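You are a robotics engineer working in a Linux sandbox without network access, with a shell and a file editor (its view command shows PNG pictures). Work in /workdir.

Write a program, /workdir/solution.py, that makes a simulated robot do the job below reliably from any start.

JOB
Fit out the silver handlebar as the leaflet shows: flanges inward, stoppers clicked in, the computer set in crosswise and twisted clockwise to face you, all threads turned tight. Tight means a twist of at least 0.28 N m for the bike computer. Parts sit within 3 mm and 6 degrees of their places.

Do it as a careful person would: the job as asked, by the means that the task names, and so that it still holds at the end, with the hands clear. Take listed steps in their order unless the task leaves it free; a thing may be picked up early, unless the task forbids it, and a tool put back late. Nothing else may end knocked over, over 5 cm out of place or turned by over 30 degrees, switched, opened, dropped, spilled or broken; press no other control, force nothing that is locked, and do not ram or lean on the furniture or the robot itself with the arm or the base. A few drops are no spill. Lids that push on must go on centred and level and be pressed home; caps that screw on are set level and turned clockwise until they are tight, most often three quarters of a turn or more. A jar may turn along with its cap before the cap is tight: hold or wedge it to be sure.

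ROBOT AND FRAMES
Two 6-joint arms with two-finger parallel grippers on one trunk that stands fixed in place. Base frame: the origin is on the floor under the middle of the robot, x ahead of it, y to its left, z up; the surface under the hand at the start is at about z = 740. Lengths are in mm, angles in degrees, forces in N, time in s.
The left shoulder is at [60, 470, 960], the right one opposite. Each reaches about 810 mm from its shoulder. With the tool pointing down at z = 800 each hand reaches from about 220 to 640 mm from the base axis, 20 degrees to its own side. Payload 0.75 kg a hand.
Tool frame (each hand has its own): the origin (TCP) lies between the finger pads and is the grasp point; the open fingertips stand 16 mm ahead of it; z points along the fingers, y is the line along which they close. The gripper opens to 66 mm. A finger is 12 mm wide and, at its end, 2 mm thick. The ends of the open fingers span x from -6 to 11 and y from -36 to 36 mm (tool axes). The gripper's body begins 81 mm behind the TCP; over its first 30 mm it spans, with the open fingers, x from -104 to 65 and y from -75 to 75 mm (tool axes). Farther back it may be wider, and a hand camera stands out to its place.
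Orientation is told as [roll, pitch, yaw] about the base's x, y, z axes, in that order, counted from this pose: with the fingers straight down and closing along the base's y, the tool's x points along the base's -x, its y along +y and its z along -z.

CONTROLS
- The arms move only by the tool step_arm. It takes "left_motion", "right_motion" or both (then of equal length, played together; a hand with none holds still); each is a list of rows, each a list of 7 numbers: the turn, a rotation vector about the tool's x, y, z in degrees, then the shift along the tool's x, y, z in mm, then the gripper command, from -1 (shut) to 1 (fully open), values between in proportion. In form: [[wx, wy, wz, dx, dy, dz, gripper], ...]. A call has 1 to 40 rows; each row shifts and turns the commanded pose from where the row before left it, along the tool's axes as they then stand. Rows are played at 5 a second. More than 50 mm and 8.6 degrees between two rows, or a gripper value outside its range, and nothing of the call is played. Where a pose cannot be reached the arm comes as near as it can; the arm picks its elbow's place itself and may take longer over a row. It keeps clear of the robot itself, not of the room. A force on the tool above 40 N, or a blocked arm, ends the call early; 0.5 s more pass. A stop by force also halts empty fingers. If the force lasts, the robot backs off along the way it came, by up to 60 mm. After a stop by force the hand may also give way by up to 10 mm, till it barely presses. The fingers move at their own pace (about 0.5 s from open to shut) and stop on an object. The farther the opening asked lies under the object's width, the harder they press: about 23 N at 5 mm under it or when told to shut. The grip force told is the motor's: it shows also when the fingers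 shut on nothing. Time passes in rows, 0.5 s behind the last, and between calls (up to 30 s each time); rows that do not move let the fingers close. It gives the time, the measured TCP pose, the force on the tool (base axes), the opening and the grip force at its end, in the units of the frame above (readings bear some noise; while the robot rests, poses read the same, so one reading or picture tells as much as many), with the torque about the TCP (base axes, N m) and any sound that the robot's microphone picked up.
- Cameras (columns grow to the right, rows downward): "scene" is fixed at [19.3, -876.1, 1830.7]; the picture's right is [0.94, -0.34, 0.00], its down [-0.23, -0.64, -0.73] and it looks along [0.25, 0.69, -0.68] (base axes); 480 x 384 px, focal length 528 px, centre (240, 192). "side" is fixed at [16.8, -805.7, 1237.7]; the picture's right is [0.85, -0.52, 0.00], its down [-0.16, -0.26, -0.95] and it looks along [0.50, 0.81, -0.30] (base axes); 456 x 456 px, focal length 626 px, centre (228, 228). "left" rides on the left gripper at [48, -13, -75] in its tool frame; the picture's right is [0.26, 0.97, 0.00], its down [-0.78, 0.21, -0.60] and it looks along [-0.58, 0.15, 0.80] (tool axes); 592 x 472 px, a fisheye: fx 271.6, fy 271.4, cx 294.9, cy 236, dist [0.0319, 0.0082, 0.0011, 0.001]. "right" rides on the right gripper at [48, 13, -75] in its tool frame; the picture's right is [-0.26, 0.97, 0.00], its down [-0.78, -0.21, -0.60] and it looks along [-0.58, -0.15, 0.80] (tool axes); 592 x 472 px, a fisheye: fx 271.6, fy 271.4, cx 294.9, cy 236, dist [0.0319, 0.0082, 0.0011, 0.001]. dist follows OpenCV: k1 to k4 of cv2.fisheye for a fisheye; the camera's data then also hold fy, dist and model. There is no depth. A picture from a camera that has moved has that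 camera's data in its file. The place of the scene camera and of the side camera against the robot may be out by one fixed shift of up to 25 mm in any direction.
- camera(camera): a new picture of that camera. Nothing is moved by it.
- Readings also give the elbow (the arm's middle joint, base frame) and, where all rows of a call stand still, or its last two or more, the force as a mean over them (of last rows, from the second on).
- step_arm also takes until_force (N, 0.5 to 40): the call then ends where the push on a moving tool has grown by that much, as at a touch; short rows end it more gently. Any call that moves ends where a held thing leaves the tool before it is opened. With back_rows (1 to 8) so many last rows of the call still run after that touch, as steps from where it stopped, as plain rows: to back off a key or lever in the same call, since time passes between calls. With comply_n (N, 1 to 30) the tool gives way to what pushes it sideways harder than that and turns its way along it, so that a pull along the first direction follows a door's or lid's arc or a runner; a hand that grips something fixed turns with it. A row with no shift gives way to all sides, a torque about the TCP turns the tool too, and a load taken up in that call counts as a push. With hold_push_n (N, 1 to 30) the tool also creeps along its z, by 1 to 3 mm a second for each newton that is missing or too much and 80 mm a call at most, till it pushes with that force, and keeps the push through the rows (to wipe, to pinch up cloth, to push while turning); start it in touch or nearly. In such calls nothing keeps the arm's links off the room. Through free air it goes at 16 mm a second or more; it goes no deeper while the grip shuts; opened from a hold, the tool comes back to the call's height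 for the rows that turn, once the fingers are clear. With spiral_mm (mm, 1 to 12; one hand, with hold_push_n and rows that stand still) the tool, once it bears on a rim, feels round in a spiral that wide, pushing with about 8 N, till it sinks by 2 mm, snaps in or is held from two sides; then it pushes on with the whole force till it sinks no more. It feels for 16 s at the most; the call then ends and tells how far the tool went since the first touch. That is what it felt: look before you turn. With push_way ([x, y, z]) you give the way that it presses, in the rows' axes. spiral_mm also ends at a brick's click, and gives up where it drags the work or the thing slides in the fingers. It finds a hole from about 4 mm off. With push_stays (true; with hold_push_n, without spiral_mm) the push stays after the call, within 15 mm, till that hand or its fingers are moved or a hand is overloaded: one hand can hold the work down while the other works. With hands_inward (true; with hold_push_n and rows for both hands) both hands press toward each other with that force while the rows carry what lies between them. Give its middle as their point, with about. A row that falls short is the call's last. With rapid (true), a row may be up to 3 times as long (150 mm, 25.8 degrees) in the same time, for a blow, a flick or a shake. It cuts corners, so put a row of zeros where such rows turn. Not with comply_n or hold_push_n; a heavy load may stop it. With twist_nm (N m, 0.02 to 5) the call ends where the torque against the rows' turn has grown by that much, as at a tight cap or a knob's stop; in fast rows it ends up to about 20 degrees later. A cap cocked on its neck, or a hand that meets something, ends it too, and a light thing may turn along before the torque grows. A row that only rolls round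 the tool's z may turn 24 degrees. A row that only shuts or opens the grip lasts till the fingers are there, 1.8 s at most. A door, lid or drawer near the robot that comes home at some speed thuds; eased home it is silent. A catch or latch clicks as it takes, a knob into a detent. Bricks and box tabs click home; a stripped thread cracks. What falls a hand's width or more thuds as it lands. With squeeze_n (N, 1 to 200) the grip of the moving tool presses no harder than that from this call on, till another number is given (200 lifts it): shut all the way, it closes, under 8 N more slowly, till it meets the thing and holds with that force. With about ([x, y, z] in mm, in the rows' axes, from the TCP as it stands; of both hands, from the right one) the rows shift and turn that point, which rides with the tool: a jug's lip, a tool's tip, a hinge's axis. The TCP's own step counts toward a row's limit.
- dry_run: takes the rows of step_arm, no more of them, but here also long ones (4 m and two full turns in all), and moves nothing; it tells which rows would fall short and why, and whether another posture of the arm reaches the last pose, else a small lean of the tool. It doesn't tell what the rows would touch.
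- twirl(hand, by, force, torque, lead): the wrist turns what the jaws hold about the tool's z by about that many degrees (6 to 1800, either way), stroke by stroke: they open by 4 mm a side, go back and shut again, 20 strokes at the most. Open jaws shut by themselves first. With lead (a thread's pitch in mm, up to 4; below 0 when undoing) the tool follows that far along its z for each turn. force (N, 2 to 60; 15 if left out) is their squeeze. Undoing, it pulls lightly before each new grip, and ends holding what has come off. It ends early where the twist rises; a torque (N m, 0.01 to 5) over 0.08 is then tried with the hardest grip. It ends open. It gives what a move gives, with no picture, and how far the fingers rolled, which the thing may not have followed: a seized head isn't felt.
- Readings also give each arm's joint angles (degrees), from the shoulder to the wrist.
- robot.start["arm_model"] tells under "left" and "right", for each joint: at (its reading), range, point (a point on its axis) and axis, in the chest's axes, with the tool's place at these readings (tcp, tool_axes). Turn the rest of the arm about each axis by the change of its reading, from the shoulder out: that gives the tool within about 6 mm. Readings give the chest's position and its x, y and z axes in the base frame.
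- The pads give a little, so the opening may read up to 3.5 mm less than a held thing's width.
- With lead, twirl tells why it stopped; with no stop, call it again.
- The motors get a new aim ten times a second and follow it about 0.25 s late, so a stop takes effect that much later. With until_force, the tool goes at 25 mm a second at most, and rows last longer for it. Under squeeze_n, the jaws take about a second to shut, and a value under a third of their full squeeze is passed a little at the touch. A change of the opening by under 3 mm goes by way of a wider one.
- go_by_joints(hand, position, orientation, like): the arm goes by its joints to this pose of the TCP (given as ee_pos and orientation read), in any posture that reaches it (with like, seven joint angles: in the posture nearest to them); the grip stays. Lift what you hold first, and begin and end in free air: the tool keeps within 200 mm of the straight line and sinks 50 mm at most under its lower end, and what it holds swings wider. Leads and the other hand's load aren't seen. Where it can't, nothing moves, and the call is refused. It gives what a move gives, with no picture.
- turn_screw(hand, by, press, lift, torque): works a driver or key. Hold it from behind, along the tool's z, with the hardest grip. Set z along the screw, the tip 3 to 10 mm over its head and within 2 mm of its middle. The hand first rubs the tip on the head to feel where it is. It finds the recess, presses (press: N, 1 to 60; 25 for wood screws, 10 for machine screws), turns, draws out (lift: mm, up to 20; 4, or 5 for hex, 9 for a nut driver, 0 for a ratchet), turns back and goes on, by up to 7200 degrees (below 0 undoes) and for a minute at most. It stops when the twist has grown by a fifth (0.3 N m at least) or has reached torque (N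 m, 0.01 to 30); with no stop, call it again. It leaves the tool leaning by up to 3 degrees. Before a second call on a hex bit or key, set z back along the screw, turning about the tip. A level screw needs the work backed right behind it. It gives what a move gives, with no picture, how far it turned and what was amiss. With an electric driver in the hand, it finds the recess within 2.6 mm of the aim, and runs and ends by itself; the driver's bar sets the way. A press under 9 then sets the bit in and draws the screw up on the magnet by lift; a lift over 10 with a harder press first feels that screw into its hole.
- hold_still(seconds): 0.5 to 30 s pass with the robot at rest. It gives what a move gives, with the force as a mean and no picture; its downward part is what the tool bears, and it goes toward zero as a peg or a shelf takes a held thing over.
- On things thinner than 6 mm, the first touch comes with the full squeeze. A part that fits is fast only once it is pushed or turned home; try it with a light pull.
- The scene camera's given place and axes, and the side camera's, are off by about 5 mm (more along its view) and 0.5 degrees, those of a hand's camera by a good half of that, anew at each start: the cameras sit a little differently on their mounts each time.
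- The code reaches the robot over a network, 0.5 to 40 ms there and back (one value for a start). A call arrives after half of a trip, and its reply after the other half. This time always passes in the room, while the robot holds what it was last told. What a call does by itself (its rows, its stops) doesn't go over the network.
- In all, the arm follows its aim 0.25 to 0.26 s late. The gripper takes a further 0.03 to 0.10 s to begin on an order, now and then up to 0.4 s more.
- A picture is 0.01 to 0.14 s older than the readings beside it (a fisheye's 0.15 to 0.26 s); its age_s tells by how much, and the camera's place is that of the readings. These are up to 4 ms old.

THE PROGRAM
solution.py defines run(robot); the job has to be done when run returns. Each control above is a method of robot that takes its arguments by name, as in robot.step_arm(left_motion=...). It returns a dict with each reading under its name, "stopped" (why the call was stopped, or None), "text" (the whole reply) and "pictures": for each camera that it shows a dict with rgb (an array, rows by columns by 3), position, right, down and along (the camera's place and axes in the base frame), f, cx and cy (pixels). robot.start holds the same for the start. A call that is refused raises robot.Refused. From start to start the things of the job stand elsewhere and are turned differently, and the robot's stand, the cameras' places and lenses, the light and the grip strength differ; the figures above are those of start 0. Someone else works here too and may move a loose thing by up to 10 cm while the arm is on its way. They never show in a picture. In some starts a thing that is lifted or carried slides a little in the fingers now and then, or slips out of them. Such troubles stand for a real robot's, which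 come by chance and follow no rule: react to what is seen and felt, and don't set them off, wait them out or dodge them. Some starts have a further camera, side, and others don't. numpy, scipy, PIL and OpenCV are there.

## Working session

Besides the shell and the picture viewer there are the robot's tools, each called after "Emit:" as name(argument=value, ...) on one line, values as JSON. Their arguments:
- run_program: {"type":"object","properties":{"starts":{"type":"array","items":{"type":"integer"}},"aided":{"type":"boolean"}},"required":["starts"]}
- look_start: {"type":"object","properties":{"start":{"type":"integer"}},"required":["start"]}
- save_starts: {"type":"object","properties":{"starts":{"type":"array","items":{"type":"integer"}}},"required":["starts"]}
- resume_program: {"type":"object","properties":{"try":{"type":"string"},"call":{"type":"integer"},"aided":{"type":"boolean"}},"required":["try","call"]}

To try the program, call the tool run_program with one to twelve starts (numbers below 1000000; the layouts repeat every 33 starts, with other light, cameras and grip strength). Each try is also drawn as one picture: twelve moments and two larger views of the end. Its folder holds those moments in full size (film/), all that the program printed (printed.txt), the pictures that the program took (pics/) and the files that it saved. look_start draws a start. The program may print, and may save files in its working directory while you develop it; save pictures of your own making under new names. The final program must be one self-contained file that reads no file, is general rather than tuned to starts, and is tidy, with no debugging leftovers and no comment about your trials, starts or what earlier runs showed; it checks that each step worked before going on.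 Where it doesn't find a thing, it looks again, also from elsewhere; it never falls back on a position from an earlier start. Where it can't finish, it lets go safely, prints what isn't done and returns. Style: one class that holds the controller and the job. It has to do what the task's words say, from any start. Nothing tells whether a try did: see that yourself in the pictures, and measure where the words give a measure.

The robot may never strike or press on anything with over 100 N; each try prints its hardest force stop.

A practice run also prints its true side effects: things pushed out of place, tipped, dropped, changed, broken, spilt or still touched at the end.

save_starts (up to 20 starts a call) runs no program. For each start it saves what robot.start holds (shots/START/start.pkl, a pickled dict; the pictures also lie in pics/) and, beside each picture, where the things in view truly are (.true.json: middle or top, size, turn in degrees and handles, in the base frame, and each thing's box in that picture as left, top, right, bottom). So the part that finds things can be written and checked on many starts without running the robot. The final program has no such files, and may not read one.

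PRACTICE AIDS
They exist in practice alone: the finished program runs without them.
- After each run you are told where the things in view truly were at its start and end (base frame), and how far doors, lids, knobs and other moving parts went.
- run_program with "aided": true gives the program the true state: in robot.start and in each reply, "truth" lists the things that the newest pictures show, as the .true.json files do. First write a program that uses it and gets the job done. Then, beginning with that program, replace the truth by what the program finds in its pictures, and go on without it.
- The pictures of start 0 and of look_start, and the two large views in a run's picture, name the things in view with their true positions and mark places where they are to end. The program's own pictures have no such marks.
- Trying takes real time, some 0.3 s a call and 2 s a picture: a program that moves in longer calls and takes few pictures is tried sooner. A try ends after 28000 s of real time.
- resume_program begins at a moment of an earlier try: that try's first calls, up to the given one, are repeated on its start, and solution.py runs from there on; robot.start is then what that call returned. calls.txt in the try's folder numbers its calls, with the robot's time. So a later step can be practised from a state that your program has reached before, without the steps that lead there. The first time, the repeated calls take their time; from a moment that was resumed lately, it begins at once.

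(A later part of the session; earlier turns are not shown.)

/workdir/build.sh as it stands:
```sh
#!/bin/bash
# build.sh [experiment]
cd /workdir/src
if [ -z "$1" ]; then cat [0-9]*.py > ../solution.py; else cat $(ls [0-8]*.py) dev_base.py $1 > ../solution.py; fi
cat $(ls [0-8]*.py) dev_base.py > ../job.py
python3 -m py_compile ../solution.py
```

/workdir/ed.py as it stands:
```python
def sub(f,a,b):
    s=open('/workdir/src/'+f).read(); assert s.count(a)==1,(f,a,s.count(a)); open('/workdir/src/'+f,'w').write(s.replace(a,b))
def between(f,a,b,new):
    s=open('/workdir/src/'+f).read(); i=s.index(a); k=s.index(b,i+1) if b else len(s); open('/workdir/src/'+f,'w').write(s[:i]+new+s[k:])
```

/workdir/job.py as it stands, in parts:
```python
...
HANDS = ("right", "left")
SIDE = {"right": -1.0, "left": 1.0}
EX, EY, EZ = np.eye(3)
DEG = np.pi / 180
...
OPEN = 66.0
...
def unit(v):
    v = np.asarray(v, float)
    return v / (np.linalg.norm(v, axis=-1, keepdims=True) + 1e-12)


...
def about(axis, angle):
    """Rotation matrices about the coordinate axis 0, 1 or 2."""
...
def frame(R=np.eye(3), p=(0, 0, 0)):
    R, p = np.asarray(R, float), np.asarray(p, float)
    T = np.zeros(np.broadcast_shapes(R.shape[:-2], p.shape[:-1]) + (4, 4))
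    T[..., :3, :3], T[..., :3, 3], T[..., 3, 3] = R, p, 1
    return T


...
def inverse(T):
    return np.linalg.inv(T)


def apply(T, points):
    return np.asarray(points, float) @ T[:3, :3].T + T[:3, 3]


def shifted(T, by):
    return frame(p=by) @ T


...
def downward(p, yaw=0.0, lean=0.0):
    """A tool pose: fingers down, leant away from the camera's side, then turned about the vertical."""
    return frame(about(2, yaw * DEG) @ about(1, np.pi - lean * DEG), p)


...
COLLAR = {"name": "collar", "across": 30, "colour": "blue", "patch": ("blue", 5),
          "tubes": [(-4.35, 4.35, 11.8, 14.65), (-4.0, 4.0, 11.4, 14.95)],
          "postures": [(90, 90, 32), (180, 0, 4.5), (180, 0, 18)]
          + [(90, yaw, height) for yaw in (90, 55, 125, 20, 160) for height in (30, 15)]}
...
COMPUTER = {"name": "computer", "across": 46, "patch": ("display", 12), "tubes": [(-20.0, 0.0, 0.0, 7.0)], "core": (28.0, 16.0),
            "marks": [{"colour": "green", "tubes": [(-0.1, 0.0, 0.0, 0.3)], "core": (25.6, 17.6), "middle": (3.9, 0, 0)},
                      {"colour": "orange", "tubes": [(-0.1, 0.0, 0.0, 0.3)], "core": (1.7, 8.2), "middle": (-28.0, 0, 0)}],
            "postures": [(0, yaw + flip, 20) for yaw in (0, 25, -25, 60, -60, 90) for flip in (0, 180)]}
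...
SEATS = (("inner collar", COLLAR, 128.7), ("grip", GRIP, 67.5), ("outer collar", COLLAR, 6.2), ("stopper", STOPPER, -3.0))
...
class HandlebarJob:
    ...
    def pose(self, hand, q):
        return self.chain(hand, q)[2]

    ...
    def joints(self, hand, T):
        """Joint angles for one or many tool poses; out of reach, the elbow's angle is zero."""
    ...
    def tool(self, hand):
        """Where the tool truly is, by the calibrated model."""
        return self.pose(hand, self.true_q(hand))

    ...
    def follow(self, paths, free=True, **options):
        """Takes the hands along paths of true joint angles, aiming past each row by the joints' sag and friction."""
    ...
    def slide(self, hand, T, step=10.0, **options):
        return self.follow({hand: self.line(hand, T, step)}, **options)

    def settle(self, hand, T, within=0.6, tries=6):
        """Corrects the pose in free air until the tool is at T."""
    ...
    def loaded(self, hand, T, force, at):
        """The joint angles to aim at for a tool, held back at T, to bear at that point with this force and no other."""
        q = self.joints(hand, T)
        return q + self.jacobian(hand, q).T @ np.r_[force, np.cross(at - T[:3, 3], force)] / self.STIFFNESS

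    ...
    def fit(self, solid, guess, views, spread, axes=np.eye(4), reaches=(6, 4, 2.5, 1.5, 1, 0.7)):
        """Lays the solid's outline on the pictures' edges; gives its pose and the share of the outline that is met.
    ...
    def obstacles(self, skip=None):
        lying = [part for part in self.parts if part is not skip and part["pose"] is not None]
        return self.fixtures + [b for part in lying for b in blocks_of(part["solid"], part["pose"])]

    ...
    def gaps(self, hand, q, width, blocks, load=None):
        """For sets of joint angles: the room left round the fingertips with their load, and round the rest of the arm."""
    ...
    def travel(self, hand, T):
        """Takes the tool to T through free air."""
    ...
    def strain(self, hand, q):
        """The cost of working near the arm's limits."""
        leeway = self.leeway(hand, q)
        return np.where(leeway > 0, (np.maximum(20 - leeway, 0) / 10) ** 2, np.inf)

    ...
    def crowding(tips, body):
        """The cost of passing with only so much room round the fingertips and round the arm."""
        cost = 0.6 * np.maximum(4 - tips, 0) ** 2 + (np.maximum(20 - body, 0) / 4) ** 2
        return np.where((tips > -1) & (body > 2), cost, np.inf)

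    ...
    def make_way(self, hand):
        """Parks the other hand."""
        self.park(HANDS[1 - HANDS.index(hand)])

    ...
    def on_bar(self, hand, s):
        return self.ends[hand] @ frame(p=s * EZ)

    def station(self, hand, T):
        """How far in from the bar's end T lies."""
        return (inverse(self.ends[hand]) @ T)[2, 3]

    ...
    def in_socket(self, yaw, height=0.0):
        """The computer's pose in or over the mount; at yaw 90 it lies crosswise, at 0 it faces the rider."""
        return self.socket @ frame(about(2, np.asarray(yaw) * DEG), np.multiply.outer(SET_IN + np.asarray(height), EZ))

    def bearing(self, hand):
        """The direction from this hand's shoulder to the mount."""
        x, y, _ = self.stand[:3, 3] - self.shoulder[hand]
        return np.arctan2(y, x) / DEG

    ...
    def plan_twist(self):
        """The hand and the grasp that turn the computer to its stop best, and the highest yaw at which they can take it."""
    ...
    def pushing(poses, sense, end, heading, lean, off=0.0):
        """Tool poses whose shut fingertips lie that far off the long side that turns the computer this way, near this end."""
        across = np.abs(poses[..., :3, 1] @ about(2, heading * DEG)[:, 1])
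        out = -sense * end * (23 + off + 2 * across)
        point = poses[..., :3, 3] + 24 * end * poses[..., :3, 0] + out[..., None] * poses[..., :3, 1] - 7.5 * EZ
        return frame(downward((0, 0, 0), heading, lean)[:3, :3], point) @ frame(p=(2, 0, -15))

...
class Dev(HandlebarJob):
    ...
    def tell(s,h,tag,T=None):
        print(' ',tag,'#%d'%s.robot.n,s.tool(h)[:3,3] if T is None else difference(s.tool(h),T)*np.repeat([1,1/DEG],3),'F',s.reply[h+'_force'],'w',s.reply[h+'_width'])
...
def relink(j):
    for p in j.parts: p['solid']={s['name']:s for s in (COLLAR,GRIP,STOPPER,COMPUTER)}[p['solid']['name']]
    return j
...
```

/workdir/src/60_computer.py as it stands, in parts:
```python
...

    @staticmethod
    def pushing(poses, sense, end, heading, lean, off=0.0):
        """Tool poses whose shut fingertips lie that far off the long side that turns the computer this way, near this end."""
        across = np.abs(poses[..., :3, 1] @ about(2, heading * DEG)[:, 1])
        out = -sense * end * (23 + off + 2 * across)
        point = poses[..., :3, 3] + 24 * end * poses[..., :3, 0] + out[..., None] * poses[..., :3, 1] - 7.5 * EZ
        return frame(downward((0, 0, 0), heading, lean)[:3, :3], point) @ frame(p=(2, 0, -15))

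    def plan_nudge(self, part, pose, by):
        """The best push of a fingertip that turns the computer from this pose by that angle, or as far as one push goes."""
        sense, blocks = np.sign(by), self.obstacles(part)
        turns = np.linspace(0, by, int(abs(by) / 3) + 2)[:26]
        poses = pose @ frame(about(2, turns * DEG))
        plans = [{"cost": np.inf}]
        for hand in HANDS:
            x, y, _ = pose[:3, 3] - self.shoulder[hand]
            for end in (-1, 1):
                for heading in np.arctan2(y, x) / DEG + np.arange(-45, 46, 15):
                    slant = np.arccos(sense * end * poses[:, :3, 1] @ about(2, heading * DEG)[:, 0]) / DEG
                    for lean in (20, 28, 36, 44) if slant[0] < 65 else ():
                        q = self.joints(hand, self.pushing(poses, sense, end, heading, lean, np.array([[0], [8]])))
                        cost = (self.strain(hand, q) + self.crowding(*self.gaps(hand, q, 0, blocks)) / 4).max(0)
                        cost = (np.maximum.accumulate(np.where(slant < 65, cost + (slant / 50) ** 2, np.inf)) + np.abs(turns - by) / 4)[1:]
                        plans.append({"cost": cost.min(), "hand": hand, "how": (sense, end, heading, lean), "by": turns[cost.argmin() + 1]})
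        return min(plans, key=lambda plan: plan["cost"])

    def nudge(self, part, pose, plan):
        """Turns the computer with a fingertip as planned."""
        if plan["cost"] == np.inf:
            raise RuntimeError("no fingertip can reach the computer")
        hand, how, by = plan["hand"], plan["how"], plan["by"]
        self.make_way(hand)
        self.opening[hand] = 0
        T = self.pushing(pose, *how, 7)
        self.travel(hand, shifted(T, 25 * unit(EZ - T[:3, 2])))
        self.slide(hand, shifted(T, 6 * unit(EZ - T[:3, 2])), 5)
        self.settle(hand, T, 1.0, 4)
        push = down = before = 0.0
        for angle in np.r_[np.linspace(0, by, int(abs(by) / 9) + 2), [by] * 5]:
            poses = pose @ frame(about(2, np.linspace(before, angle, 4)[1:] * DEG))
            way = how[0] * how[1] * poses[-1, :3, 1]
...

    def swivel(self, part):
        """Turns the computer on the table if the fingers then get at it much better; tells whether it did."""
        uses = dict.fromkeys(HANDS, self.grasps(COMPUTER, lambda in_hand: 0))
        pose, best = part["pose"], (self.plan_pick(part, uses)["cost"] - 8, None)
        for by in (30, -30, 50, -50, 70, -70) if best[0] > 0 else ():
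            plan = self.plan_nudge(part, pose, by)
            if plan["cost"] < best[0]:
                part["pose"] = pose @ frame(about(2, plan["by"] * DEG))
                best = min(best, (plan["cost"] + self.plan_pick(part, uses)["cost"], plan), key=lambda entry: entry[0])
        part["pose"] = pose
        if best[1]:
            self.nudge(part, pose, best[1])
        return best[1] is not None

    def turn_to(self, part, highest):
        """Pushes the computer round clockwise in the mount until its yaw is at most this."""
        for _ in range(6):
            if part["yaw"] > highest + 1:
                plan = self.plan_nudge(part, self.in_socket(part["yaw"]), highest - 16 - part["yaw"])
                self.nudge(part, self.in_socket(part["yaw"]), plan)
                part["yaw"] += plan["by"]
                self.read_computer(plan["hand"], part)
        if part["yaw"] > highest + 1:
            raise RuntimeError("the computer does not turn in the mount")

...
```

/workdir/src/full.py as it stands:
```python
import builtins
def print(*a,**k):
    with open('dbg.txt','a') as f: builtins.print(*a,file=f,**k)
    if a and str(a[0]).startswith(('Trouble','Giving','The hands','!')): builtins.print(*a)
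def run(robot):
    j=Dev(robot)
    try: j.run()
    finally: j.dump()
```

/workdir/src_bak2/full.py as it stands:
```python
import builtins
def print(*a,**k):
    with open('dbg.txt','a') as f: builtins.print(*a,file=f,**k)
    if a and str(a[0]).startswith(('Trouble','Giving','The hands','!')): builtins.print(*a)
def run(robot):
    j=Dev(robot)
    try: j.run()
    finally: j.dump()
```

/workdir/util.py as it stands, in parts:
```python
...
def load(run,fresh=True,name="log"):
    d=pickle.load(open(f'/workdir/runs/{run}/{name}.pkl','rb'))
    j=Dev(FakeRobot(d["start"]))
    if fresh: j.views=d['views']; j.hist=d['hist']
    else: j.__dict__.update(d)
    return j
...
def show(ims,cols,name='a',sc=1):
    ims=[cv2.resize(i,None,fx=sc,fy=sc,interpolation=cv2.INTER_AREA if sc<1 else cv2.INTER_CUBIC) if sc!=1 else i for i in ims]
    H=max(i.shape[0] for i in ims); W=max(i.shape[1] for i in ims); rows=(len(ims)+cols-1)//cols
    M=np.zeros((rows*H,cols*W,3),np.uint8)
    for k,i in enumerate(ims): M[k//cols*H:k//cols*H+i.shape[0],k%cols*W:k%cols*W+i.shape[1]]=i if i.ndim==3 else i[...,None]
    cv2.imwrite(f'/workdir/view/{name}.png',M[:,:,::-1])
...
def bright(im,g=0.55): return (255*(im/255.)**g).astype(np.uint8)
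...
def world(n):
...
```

```bash
cd /workdir && cat > t20.py <<'E'
from util import *
j=relink(load('034_start0',fresh=False))
calls=open('runs/034_start0/calls.txt').read().splitlines()
for k,(r,aim,q) in enumerate(j.hist):
    if 195<r['time_s']<300 and any('heard' in l for l in r['text'].splitlines()):
        for kk in range(k-1,k+2):
            r2,a2,q2=j.hist[kk]
            print(kk,r2['time_s'],r2['right_ee_pos'],r2['right_orientation'],r2['right_force'],r2['right_wrist_torque'],r2['right_width'],[l[:150] for l in r2['text'].splitlines() if 'heard' in l])
        print()
E
python3 t20.py; sed -n 196,214p runs/034_start0/calls.txt | cut -c1-150
```

```text
154 255.0 [559.0, -289.9, 863.9] [3.6, 44.5, -92.0] [2.0, -6.4, -4.7] [-0.13, 0.0, -0.05] 28.4 []
155 256.5 [559.5, -289.0, 864.2] [3.8, 44.6, -91.8] [1.4, -9.2, -5.9] [-0.07, -0.11, -0.16] 28.4 ['heard: snap']
156 257.3 [559.4, -289.9, 864.3] [3.9, 44.5, -91.7] [-2.8, -0.3, 0.2] [-0.01, 0.02, -0.07] 28.4 ['heard: pop']

155 256.5 [559.5, -289.0, 864.2] [3.8, 44.6, -91.8] [1.4, -9.2, -5.9] [-0.07, -0.11, -0.16] 28.4 ['heard: snap']
156 257.3 [559.4, -289.9, 864.3] [3.9, 44.5, -91.7] [-2.8, -0.3, 0.2] [-0.01, 0.02, -0.07] 28.4 ['heard: pop']
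157 258.6 [559.1, -290.0, 864.5] [3.9, 44.6, -91.5] [-1.2, -0.4, 0.1] [-0.03, -0.04, -0.07] 43.5 []

164 266.8 [559.9, -290.2, 863.8] [3.2, 43.4, -92.4] [5.2, 0.4, 0.6] [0.03, 0.03, 0.07] 28.3 []
165 268.5 [559.8, -289.2, 864.4] [3.6, 43.6, -91.8] [0.4, -5.8, -6.1] [-0.04, -0.02, -0.08] 28.6 ['heard: snap']
166 269.2 [559.8, -289.6, 864.2] [3.6, 43.5, -91.8] [-1.2, 0.7, -1.1] [0.02, -0.01, -0.1] 28.3 []

166 269.2 [559.8, -289.6, 864.2] [3.6, 43.5, -91.8] [-1.2, 0.7, -1.1] [0.02, -0.01, -0.1] 28.3 []
167 270.4 [559.9, -290.5, 864.2] [3.6, 43.5, -91.8] [-0.5, -0.4, -0.2] [-0.02, 0.06, 0.0] 43.2 ['heard: pop']
168 271.9 [557.4, -318.7, 893.7] [3.8, 43.3, -91.8] [6.1, -0.2, -2.4] [0.03, -0.05, -0.01] 43.2 []

196 252.7 s step_arm
197 253.4 s step_arm
198 255.0 s step_arm
199 256.5 s step_arm
200 257.3 s step_arm
201 258.6 s step_arm
202 260.2 s step_arm
203 260.9 s step_arm
204 261.0 s camera
205 262.0 s step_arm
206 263.9 s step_arm
207 264.7 s step_arm
208 265.4 s step_arm
209 266.8 s step_arm
210 268.5 s step_arm
211 269.2 s step_arm
212 270.4 s step_arm
213 271.9 s step_arm
214 272.7 s step_arm
```

```bash
cd /workdir && cat t18.py; cat > t21.py <<'E'
from util import *
j=relink(load('034_start12',fresh=False))
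ims=[]
for n in j.notes:
    if n[0]=='collar' and n[2] is not None and n[1][2]>850 and abs(n[1][1]+65)>340: print(n[1].round(),round(float(n[3]),2))
for v in j.views:
    if 195<v['time']<256 and v['hand']=='right':
        print(v['n'],v['call'],v['time'],v['width'])
        ims.append(bright(v['rgb'],.7)[150:420,150:470])
show(ims,4,'a',1.2)
E
python3 t21.py
```

```text
from util import *
j=load(sys.argv[1],fresh=False); h='right'; ims=[]
for k in map(int,sys.argv[2:]):
    v=j.views[k]; im=bright(v['rgb'],.7); im=cv2.resize(im[100:420,130:470],None,fx=1.3,fy=1.3,interpolation=cv2.INTER_CUBIC)
    L=inverse(j.camera(v))@j.ends[h]; P,N=outline(BAR_END,inverse(L)[:3,3]); px=(to_pixels(v['lens'],apply(L,P))-[130,100]+.5)*1.3-.5
    for p in px: cv2.circle(im,(int(p[0]*8),int(p[1]*8)),6,(0,255,0),-1,cv2.LINE_AA,3)
    t=[t for t in v['truth'] if t['name']=='lock collar' and t['centre'][2]>800]
    cv2.putText(im,'%d %s'%(k,t[0]['centre'] if t else ''),(2,12),0,.45,(255,255,0),1); ims.append(im)
show(ims,3); print(j.ends[h][:3,3],j.ends[h][:3,2],[ (n[0],round(float(n[3]),2)) for n in j.notes[-24:]])
[ 564. -447.  870.] 1.0
[ 568. -414.  866.] 1.0
[ 563. -448.  869.] 1.0
[ 567. -417.  866.] 0.53
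[ 565. -448.  870.] 1.0
[ 567. -417.  866.] 0.53
[ 564. -448.  871.] 1.0
[ 567. -417.  866.] 0.6
[ 567. -417.  866.] 0.67
[ 567. -416.  866.] 0.79
[565. 321. 867.] 1.0
[568. 290. 865.] 1.0
[565. 322. 869.] 0.99
[568. 291. 865.] 0.53
[565. 321. 867.] 1.0
[568. 291. 865.] 0.69
[567. 292. 865.] 0.7
[568. 291. 865.] 0.74
36 143 200.1 29.2
37 153 211.7 29.1
38 158 216.5 29.3
39 168 227.4 28.9
40 173 232.3 28.9
41 177 239.2 28.9
42 182 243.4 42.9
43 193 255.4 42.8
```

View /workdir/view/a.png

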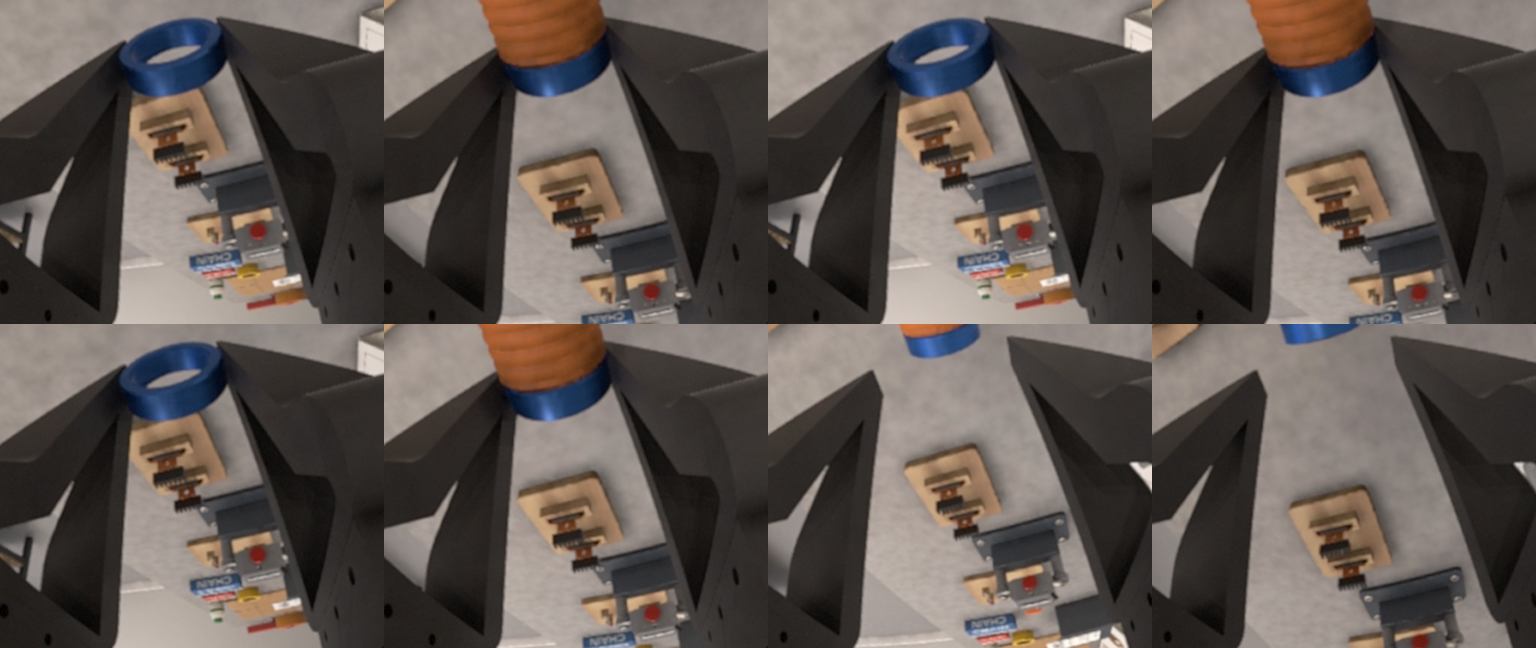

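```bash
cd /workdir && cat > t21.py <<'E'
from util import *
for run in ('034_start12','034_start0','034_start5','034_start13','033_start26'):
  j=relink(load(run,fresh=False))
  N=[n for n in j.notes if n[0]=='collar' and n[2] is not None and n[1][2]>850]
  for v in j.views[20:]:
    h=v['hand']; tool=j.pose(h,v['q']+j.offset[h]); s=j.station(h,tool); r=np.linalg.norm((inverse(j.ends[h])@tool)[:2,3])
    grip=[t for t in v['truth'] if t['name']=='flanged grip' and t['centre'][2]>850 and (t['centre'][1]-j.stand[1,3])*SIDE[h]>0]
    col=[t for t in v['truth'] if t['name']=='lock collar' and t['centre'][2]>850 and abs(t['centre'][1]-j.stand[1,3])>345 and abs(t['centre'][1]-j.stand[1,3])<365]
    if not grip or not col or not -18<s<25 or abs(tool[:3,2]@j.ends[h][:3,2])>.55 or r>60: continue
    out=[]
    for shape in (dict(COLLAR,shaft=11.1),dict(COLLAR,shaft=14.2,tubes=[(-4.35,4.35,14.3,14.8)])):
        T,sh=max((j.fit(shape,j.on_bar(h,4+off),[v],(1.5,1.5,5,4,4,.1) if v['width']<35 else (1.5,1.5,5,.7,.7,.1),j.ends[h],(4,2.5,1.5,1,.7)) for off in (0,-5,-10,-18,5)),key=lambda f:f[1])
        out+=[(inverse(j.ends[h])@T)[:3,3],'%.2f'%sh]
    print(run[4:],v['n'],h,v['width'],*out)
E
python3 t21.py
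```

```text
start12 37 right 29.1 [ 0.24 -1.16  4.2 ] 0.56 [ 0.08 -0.04  4.93] 1.00
start12 39 right 28.9 [ 0.04 -0.65  4.55] 0.53 [-0.04 -0.12  4.99] 1.00
start12 41 right 28.9 [ 0.4  -1.24  4.12] 0.60 [0.17 0.03 4.88] 1.00
start12 42 right 42.9 [ 0.05 -0.15  4.62] 0.67 [0.05 0.13 4.83] 0.86
start12 43 right 42.8 [-0.08 -0.29  4.85] 0.80 [-0.12  0.13  4.93] 0.86
start12 65 left 28.9 [-0.15 -0.09  4.15] 0.52 [-0.24 -0.03  4.36] 1.00
start12 67 left 28.9 [-0.34 -1.29  2.96] 0.70 [-0.51  0.05  4.01] 1.00
start12 68 left 42.8 [-0.02  0.12  3.98] 0.70 [-0.04  0.17  4.05] 0.88
start12 69 left 43.6 [ 0.03 -0.01  4.33] 0.74 [0.05 0.19 4.35] 0.89
start0 37 right 29.1 [-0.    0.04  2.7 ] 0.89 [-0.07 -0.21  2.55] 1.00
start0 38 right 43.1 [ 0.17 -0.53  2.41] 0.84 [ 0.11 -0.08  2.56] 0.90
start0 39 right 43.7 [-0.08 -0.72  4.59] 0.86 [-0.13 -0.2   4.7 ] 0.93
start0 83 left 30.1 [0. 0. 4.] 0.00 [0. 0. 4.] 0.00
start0 88 left 28.5 [-0.56 -1.39  2.25] 0.77 [-0.29  0.16  3.61] 0.93
start0 89 left 42.5 [-0.15  0.12  3.81] 0.72 [-0.11  0.68  4.38] 0.84
start0 90 left 43.7 [-0.05  0.    4.64] 0.68 [-0.01  0.27  4.71] 0.88
start5 37 right 29.5 [ 0.43 -1.57  2.56] 0.90 [0.24 0.2  3.86] 1.00
start5 38 right 43.3 [0.15 0.28 4.43] 0.70 [0.17 0.38 4.54] 0.89
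start5 39 right 43.3 [ 0.09 -0.03  5.05] 0.77 [-0.01  0.15  5.11] 0.86
start5 62 left 29.2 [-0.44 -0.37  4.19] 0.88 [-0.16  0.28  4.54] 0.81
start5 63 left 43.5 [-0.06 -0.15  3.96] 0.71 [-0.02  0.22  4.21] 0.76
start5 64 left 43.4 [-0.04 -0.51  4.95] 0.89 [ 0.01 -0.04  5.05] 0.91
start13 37 right 29.2 [-0.   -0.04  4.2 ] 0.53 [-0.05  0.    4.33] 1.00
start13 39 right 29.2 [ 0.02 -1.29  3.15] 0.78 [-0.16  0.25  4.16] 1.00
start13 40 right 43.3 [0.18 0.06 3.83] 0.68 [0.13 0.5  4.15] 0.89
start13 41 right 43.4 [ 0.31 -0.05  4.61] 0.72 [0.26 0.19 4.66] 0.88
start13 63 left 29.1 [-0.36 -0.45  3.89] 0.86 [-0.16  0.82  4.85] 0.88
start13 64 left 43.1 [0.22 0.12 4.28] 0.71 [0.23 0.43 4.5 ] 0.88
start13 65 left 43.4 [-0.12 -0.2   4.54] 0.99 [-0.18  0.06  4.6 ] 0.97
start26 37 right 29.4 [ 0.19 -0.84  0.24] 0.92 [0.07 0.33 1.14] 0.73
start26 38 right 43.6 [0.25 0.41 0.99] 0.86 [0.22 0.52 0.95] 0.98
start26 39 right 42.5 [ 0.49 -0.8   4.92] 0.84 [ 0.41 -0.2   5.04] 0.93
start26 64 left 29.0 [-0.08 -0.08  3.8 ] 0.81 [-0.01 -0.08  3.75] 1.00
start26 65 left 43.1 [0.25 0.05 3.74] 0.93 [0.34 0.1  3.75] 0.94
start26 66 left 43.3 [ 0.01 -0.3   4.84] 0.87 [0.04 0.04 4.89] 0.94
```

```bash
cd /workdir && cat > t22.py <<'E'
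from util import *
def fitted(n):
    j=world(n); j.socket=j.stand; j.offset={h:np.zeros(6) for h in HANDS}
    j.parts=[{'solid':so,'pose':j.on_bar(h,s),'seat':(h,s)} for h in HANDS for _,so,s in SEATS]
    return j
if __name__=='__main__':
  for n in (0,3,4,12,11,5,8,2,1,13):
    j=fitted(n); blocks=j.obstacles(); hand,grasp,highest=j.plan_twist()
    print(n,j.stand[:2,3],hand,highest)
    yaws=np.arange(90,-1,-10.); poses=j.in_socket(yaws)
    for leans,lim in (((20,28,36,44),65),((20,28,36,44,50,56,62),65)):
        best=np.full(len(yaws),np.inf); how=['']*len(yaws)
        for hand in HANDS:
            for end in (-1,1):
                for heading in j.bearing(hand)+np.arange(-45,46,15):
                    slant=np.arccos(-end*poses[:,:3,1]@about(2,heading*DEG)[:,0])/DEG
                    for lean in leans:
                        q=j.joints(hand,j.pushing(poses,-1,end,heading,lean,np.array([[0],[8]])))
                        cost=np.where(slant<lim,(j.strain(hand,q)+j.crowding(*j.gaps(hand,q,0,blocks))/4).max(0)+(slant/50)**2,np.inf)
                        for k in np.flatnonzero(cost<best): best[k]=cost[k]; how[k]='%s%+d/%d/%d'%(hand[0],end,heading,lean)
        print('   ',' '.join('%d:%.1f(%s)'%a for a in zip(yaws,best,how) if a[0]>highest-20))
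E
python3 t22.py
```

```text
0 [670.  85.] left 10.0
    90:0.3(l+1/-17/36) 80:0.3(l+1/-17/36) 70:0.1(l+1/-17/44) 60:0.1(l+1/-17/44) 50:0.2(l+1/-47/44) 40:0.3(l+1/-47/44) 30:0.5(l+1/-32/44) 20:0.9(l+1/-32/44) 10:1.5(l+1/-32/44) 0:2.3(l+1/-32/44)
    90:0.3(l+1/-17/36) 80:0.3(l+1/-17/36) 70:0.1(l+1/-17/44) 60:0.1(l+1/-17/44) 50:0.2(l+1/-47/44) 40:0.3(l+1/-47/44) 30:0.5(l+1/-32/44) 20:0.7(l+1/-47/50) 10:1.0(l+1/-47/50) 0:1.5(l+1/-47/50)
3 [620.  85.] left 18.0
    90:0.0(l+1/-4/36) 80:0.0(l+1/-4/36) 70:0.0(l+1/-19/28) 60:0.0(l+1/-34/28) 50:0.0(l+1/-34/36) 40:0.0(l+1/-49/36) 30:0.0(l+1/-64/44) 20:0.1(l+1/-64/44) 10:0.2(l+1/-64/44) 0:0.7(l+1/-49/44)
    90:0.0(l+1/-4/36) 80:0.0(l+1/-4/36) 70:0.0(l+1/-19/28) 60:0.0(l+1/-34/28) 50:0.0(l+1/-34/36) 40:0.0(l+1/-49/36) 30:0.0(l+1/-64/50) 20:0.0(l+1/-64/50) 10:0.2(l+1/-64/44) 0:0.7(l+1/-49/44)
4 [620.  35.] left 10.0
    90:0.2(l+1/-22/36) 80:0.1(l+1/-22/36) 70:0.0(l+1/-22/36) 60:0.0(l+1/-37/36) 50:0.1(l+1/-37/36) 40:0.0(l+1/-52/44) 30:0.1(l+1/-52/44) 20:0.3(l+1/-52/44) 10:0.6(l+1/-52/44) 0:1.1(l+1/-52/44)
    90:0.2(l+1/-22/36) 80:0.1(l+1/-22/36) 70:0.0(l+1/-22/36) 60:0.0(l+1/-37/36) 50:0.1(l+1/-37/36) 40:0.0(l+1/-52/44) 30:0.1(l+1/-52/44) 20:0.3(l+1/-52/44) 10:0.5(l+1/-52/50) 0:0.7(l+1/-52/50)
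12 [670. -65.] right 38.0
    90:1.8(r+1/33/44) 80:2.5(r+1/33/44) 70:3.3(r+1/33/44) 60:4.4(r+1/33/44) 50:inf() 40:inf() 30:2.8(r-1/63/44) 20:1.7(r-1/48/44)
    90:1.8(r+1/33/44) 80:2.5(r+1/33/44) 70:3.3(r+1/33/44) 60:4.4(r+1/33/44) 50:8.4(r+1/18/50) 40:inf() 30:2.2(r-1/63/50) 20:1.7(r-1/48/44)
11 [ 670. -115.] right 58.0
    90:0.7(r+1/30/36) 80:1.2(r+1/30/36) 70:1.6(r+1/15/44) 60:2.1(r+1/15/44) 50:2.6(r+1/15/44) 40:inf()
    90:0.7(r+1/30/36) 80:1.2(r+1/30/36) 70:1.6(r+1/15/44) 60:2.1(r+1/15/44) 50:2.6(r+1/15/44) 40:4.0(r-1/75/50)
5 [620. -15.] right 54.0
    90:0.8(l+1/-40/44) 80:0.3(l+1/-25/44) 70:0.3(l+1/-25/44) 60:0.3(l+1/-40/44) 50:0.3(l+1/-40/44) 40:0.6(l+1/-40/44)
    90:0.8(l+1/-40/44) 80:0.3(l+1/-25/44) 70:0.3(l+1/-25/44) 60:0.3(l+1/-40/44) 50:0.3(l+1/-40/44) 40:0.6(l+1/-40/44)
8 [620. -65.] right 70.0
    90:0.4(r+1/20/36) 80:0.8(r+1/20/36) 70:1.4(r+1/20/36) 60:2.0(r+1/20/44)
    90:0.4(r+1/20/36) 80:0.8(r+1/20/36) 70:1.4(r+1/20/36) 60:1.7(l+1/-43/50)
2 [ 620. -115.] right 54.0
    90:0.0(r+1/2/36) 80:0.1(r+1/2/36) 70:0.4(r+1/2/36) 60:0.8(r+1/2/36) 50:1.2(r+1/2/44) 40:1.4(r+1/2/44)
    90:0.0(r+1/2/36) 80:0.1(r+1/2/36) 70:0.4(r+1/2/36) 60:0.8(r+1/2/36) 50:1.2(r+1/2/44) 40:1.4(r+1/2/44)
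1 [570. -15.] right 82.0
    90:0.2(l+1/-13/36) 80:0.1(l+1/-28/36) 70:0.0(l+1/-28/36)
    90:0.2(l+1/-13/36) 80:0.1(l+1/-28/36) 70:0.0(l+1/-28/36)
13 [ 570. -115.] right 82.0
    90:0.0(r+1/4/28) 80:0.0(r+1/-10/36) 70:0.0(r+1/-10/36)
    90:0.0(r+1/4/28) 80:0.0(r+1/-10/36) 70:0.0(r+1/-10/36)
```

```bash
cd /workdir && cat > p1.py <<'E'
from ed import *
between('60_computer.py','    @staticmethod\n    def pushing','    def swivel','''    @staticmethod
    def pushing(poses, sense, face, heading, lean, off=0.0):
        """Tool poses whose shut fingertips lie that far off one of the computer's four faces, where a push turns it this way."""
        depth, lever = (23, 24) if face % 2 else (35, 11)
        inward, aside = np.moveaxis(poses[..., :3, :3] @ about(2, face * 90 * DEG), -1, 0)[:2]
        out = depth + off + 2 * np.abs(inward @ about(2, heading * DEG)[:, 1])
        point = poses[..., :3, 3] - sense * lever * aside - out[..., None] * inward - 7.5 * EZ
        return frame(downward((0, 0, 0), heading, lean)[:3, :3], point) @ frame(p=(2, 0, -15))

    def plan_nudge(self, part, pose, by, faces):
        """The best push of a fingertip that turns the computer from this pose by that angle, or as far as one push goes."""
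        sense, blocks = np.sign(by), self.obstacles(part)
        turns = np.linspace(0, by, int(abs(by) / 3) + 2)[:26]
        shortfall = np.where(np.abs(turns) > 7, np.abs(turns - by) / 4, np.inf)
        poses = pose @ frame(about(2, turns * DEG))
        plans = [{"cost": np.inf}]
        for hand in HANDS:
            x, y, _ = pose[:3, 3] - self.shoulder[hand]
            for face in faces:
                for heading in np.arctan2(y, x) / DEG + np.arange(-45, 46, 15):
                    slant = np.arccos(poses[:, :3, :3] @ about(2, face * 90 * DEG)[:, 0] @ about(2, heading * DEG)[:, 0]) / DEG
                    for lean in (20, 28, 36, 44, 50) if slant[0] < 65 else ():
                        q = self.joints(hand, self.pushing(poses, sense, face, heading, lean, np.array([[0], [8]])))
                        cost = (2 * self.strain(hand, q) + self.crowding(*self.gaps(hand, q, 0, blocks)) / 4).max(0)
                        cost = np.maximum.accumulate(np.where(slant < 65, cost + (slant / 50) ** 2, np.inf)) + shortfall
                        plans.append({"cost": cost.min() + (face % 2 == 0), "hand": hand, "how": (sense, face, heading, lean),
                                      "by": turns[cost.argmin()]})
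        return min(plans, key=lambda plan: plan["cost"])

    def nudge(self, part, pose, plan):
        """Turns the computer with a fingertip as planned."""
        if plan["cost"] == np.inf:
            raise RuntimeError("no fingertip can reach the computer")
        hand, how, by = plan["hand"], plan["how"], plan["by"]
        self.make_way(hand)
        self.opening[hand] = 0
        T = self.pushing(pose, *how, 7)
        self.travel(hand, shifted(T, 25 * unit(EZ - T[:3, 2])))
        self.slide(hand, shifted(T, 6 * unit(EZ - T[:3, 2])), 5)
        self.settle(hand, T, 1.0, 4)
        push = down = before = 0.0
        for angle in np.r_[np.linspace(0, by, int(abs(by) / 9) + 2), [by] * 5]:
            poses = pose @ frame(about(2, np.linspace(before, angle, 4)[1:] * DEG))
            way = poses[-1, :3, :3] @ about(2, how[1] * 90 * DEG)[:, 0]
            tools = self.pushing(poses, *how)
            self.follow({hand: [self.loaded(hand, T, push * way - down * EZ, apply(T, 15 * EZ)) for T in tools]}, free=False)
            part["pose"], T, before = poses[-1], tools[-1], angle
            lag = (T - self.tool(hand))[:3, 3]
            push, down = np.clip(push + 0.8 * (lag @ way - 1.5), 0, 14), np.clip(down - 0.2 * lag[2], -2, 3)
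            if angle == by and lag @ way < 2:
                break
        print("  force", push, down)
        self.tell(hand, "pushed %s %.0f %s" % (hand, by, np.round(how)), T)
        T = shifted(self.tool(hand), -8 * way)
        self.slide(hand, T, 4)
        self.slide(hand, shifted(T, 25 * unit(EZ - T[:3, 2])))
        self.opening[hand] = OPEN

''')
sub('60_computer.py','plan = self.plan_nudge(part, pose, by)','plan = self.plan_nudge(part, pose, by, (1, 3))')
sub('60_computer.py','highest - 16 - part["yaw"])','highest - 16 - part["yaw"], range(4))')
E
python3 p1.py && ./build.sh full.py && cat > t23.py <<'E'
from t22 import *
for n in (0,3,4,12,11,5,8,2,1,13):
    j=fitted(n); hand,grasp,highest=j.plan_twist(); yaw=90.; part={'solid':COMPUTER,'pose':None}; out=[]
    t=time.time()
    while yaw>highest+1:
        p=j.plan_nudge(part,j.in_socket(yaw),highest-16-yaw,range(4))
        if p['cost']==np.inf: out.append('STUCK'); break
        out.append('%.0f:%s %s by %.0f c%.1f'%(yaw,p['hand'][0],np.round(p['how'][1:]),p['by'],p['cost'])); yaw+=p['by']*.88
    print(n,j.stand[:2,3],hand,highest,out,'%.0f'%yaw,'%.1fs'%(time.time()-t))
E
python3 t23.py
```

```text
0 [670.  85.] left 10.0 ['90:l [  3. -32.  44.] by -73 c7.7', '26:l [  3. -47.  50.] by -32 c2.9'] -2 0.7s
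3 [620.  85.] left 18.0 ['90:l [  3. -35.  36.] by -73 c4.3', '25:l [  3. -50.  44.] by -23 c0.6'] 5 0.6s
4 [620.  35.] left 10.0 ['90:l [  3. -23.  44.] by -73 c7.1', '26:l [  3. -53.  50.] by -32 c1.3'] -2 0.7s
12 [670. -65.] right 38.0 ['90:r [ 0. 49. 44.] by -68 c2.2'] 30 0.4s
11 [ 670. -115.] right 58.0 ['90:r [ 0. 60. 44.] by -48 c1.5'] 48 0.4s
5 [620. -15.] right 54.0 ['90:l [  3. -41.  44.] by -52 c1.2'] 44 0.4s
8 [620. -65.] right 70.0 ['90:r [ 0. 66. 44.] by -36 c1.2'] 58 0.3s
2 [ 620. -115.] right 54.0 ['90:r [ 0. 62. 28.] by -52 c1.3'] 44 0.4s
1 [570. -15.] right 82.0 ['90:l [  3. -29.  36.] by -24 c0.3'] 69 0.2s
13 [ 570. -115.] right 82.0 ['90:r [  3. -10.  36.] by -24 c0.1'] 69 0.2s
```

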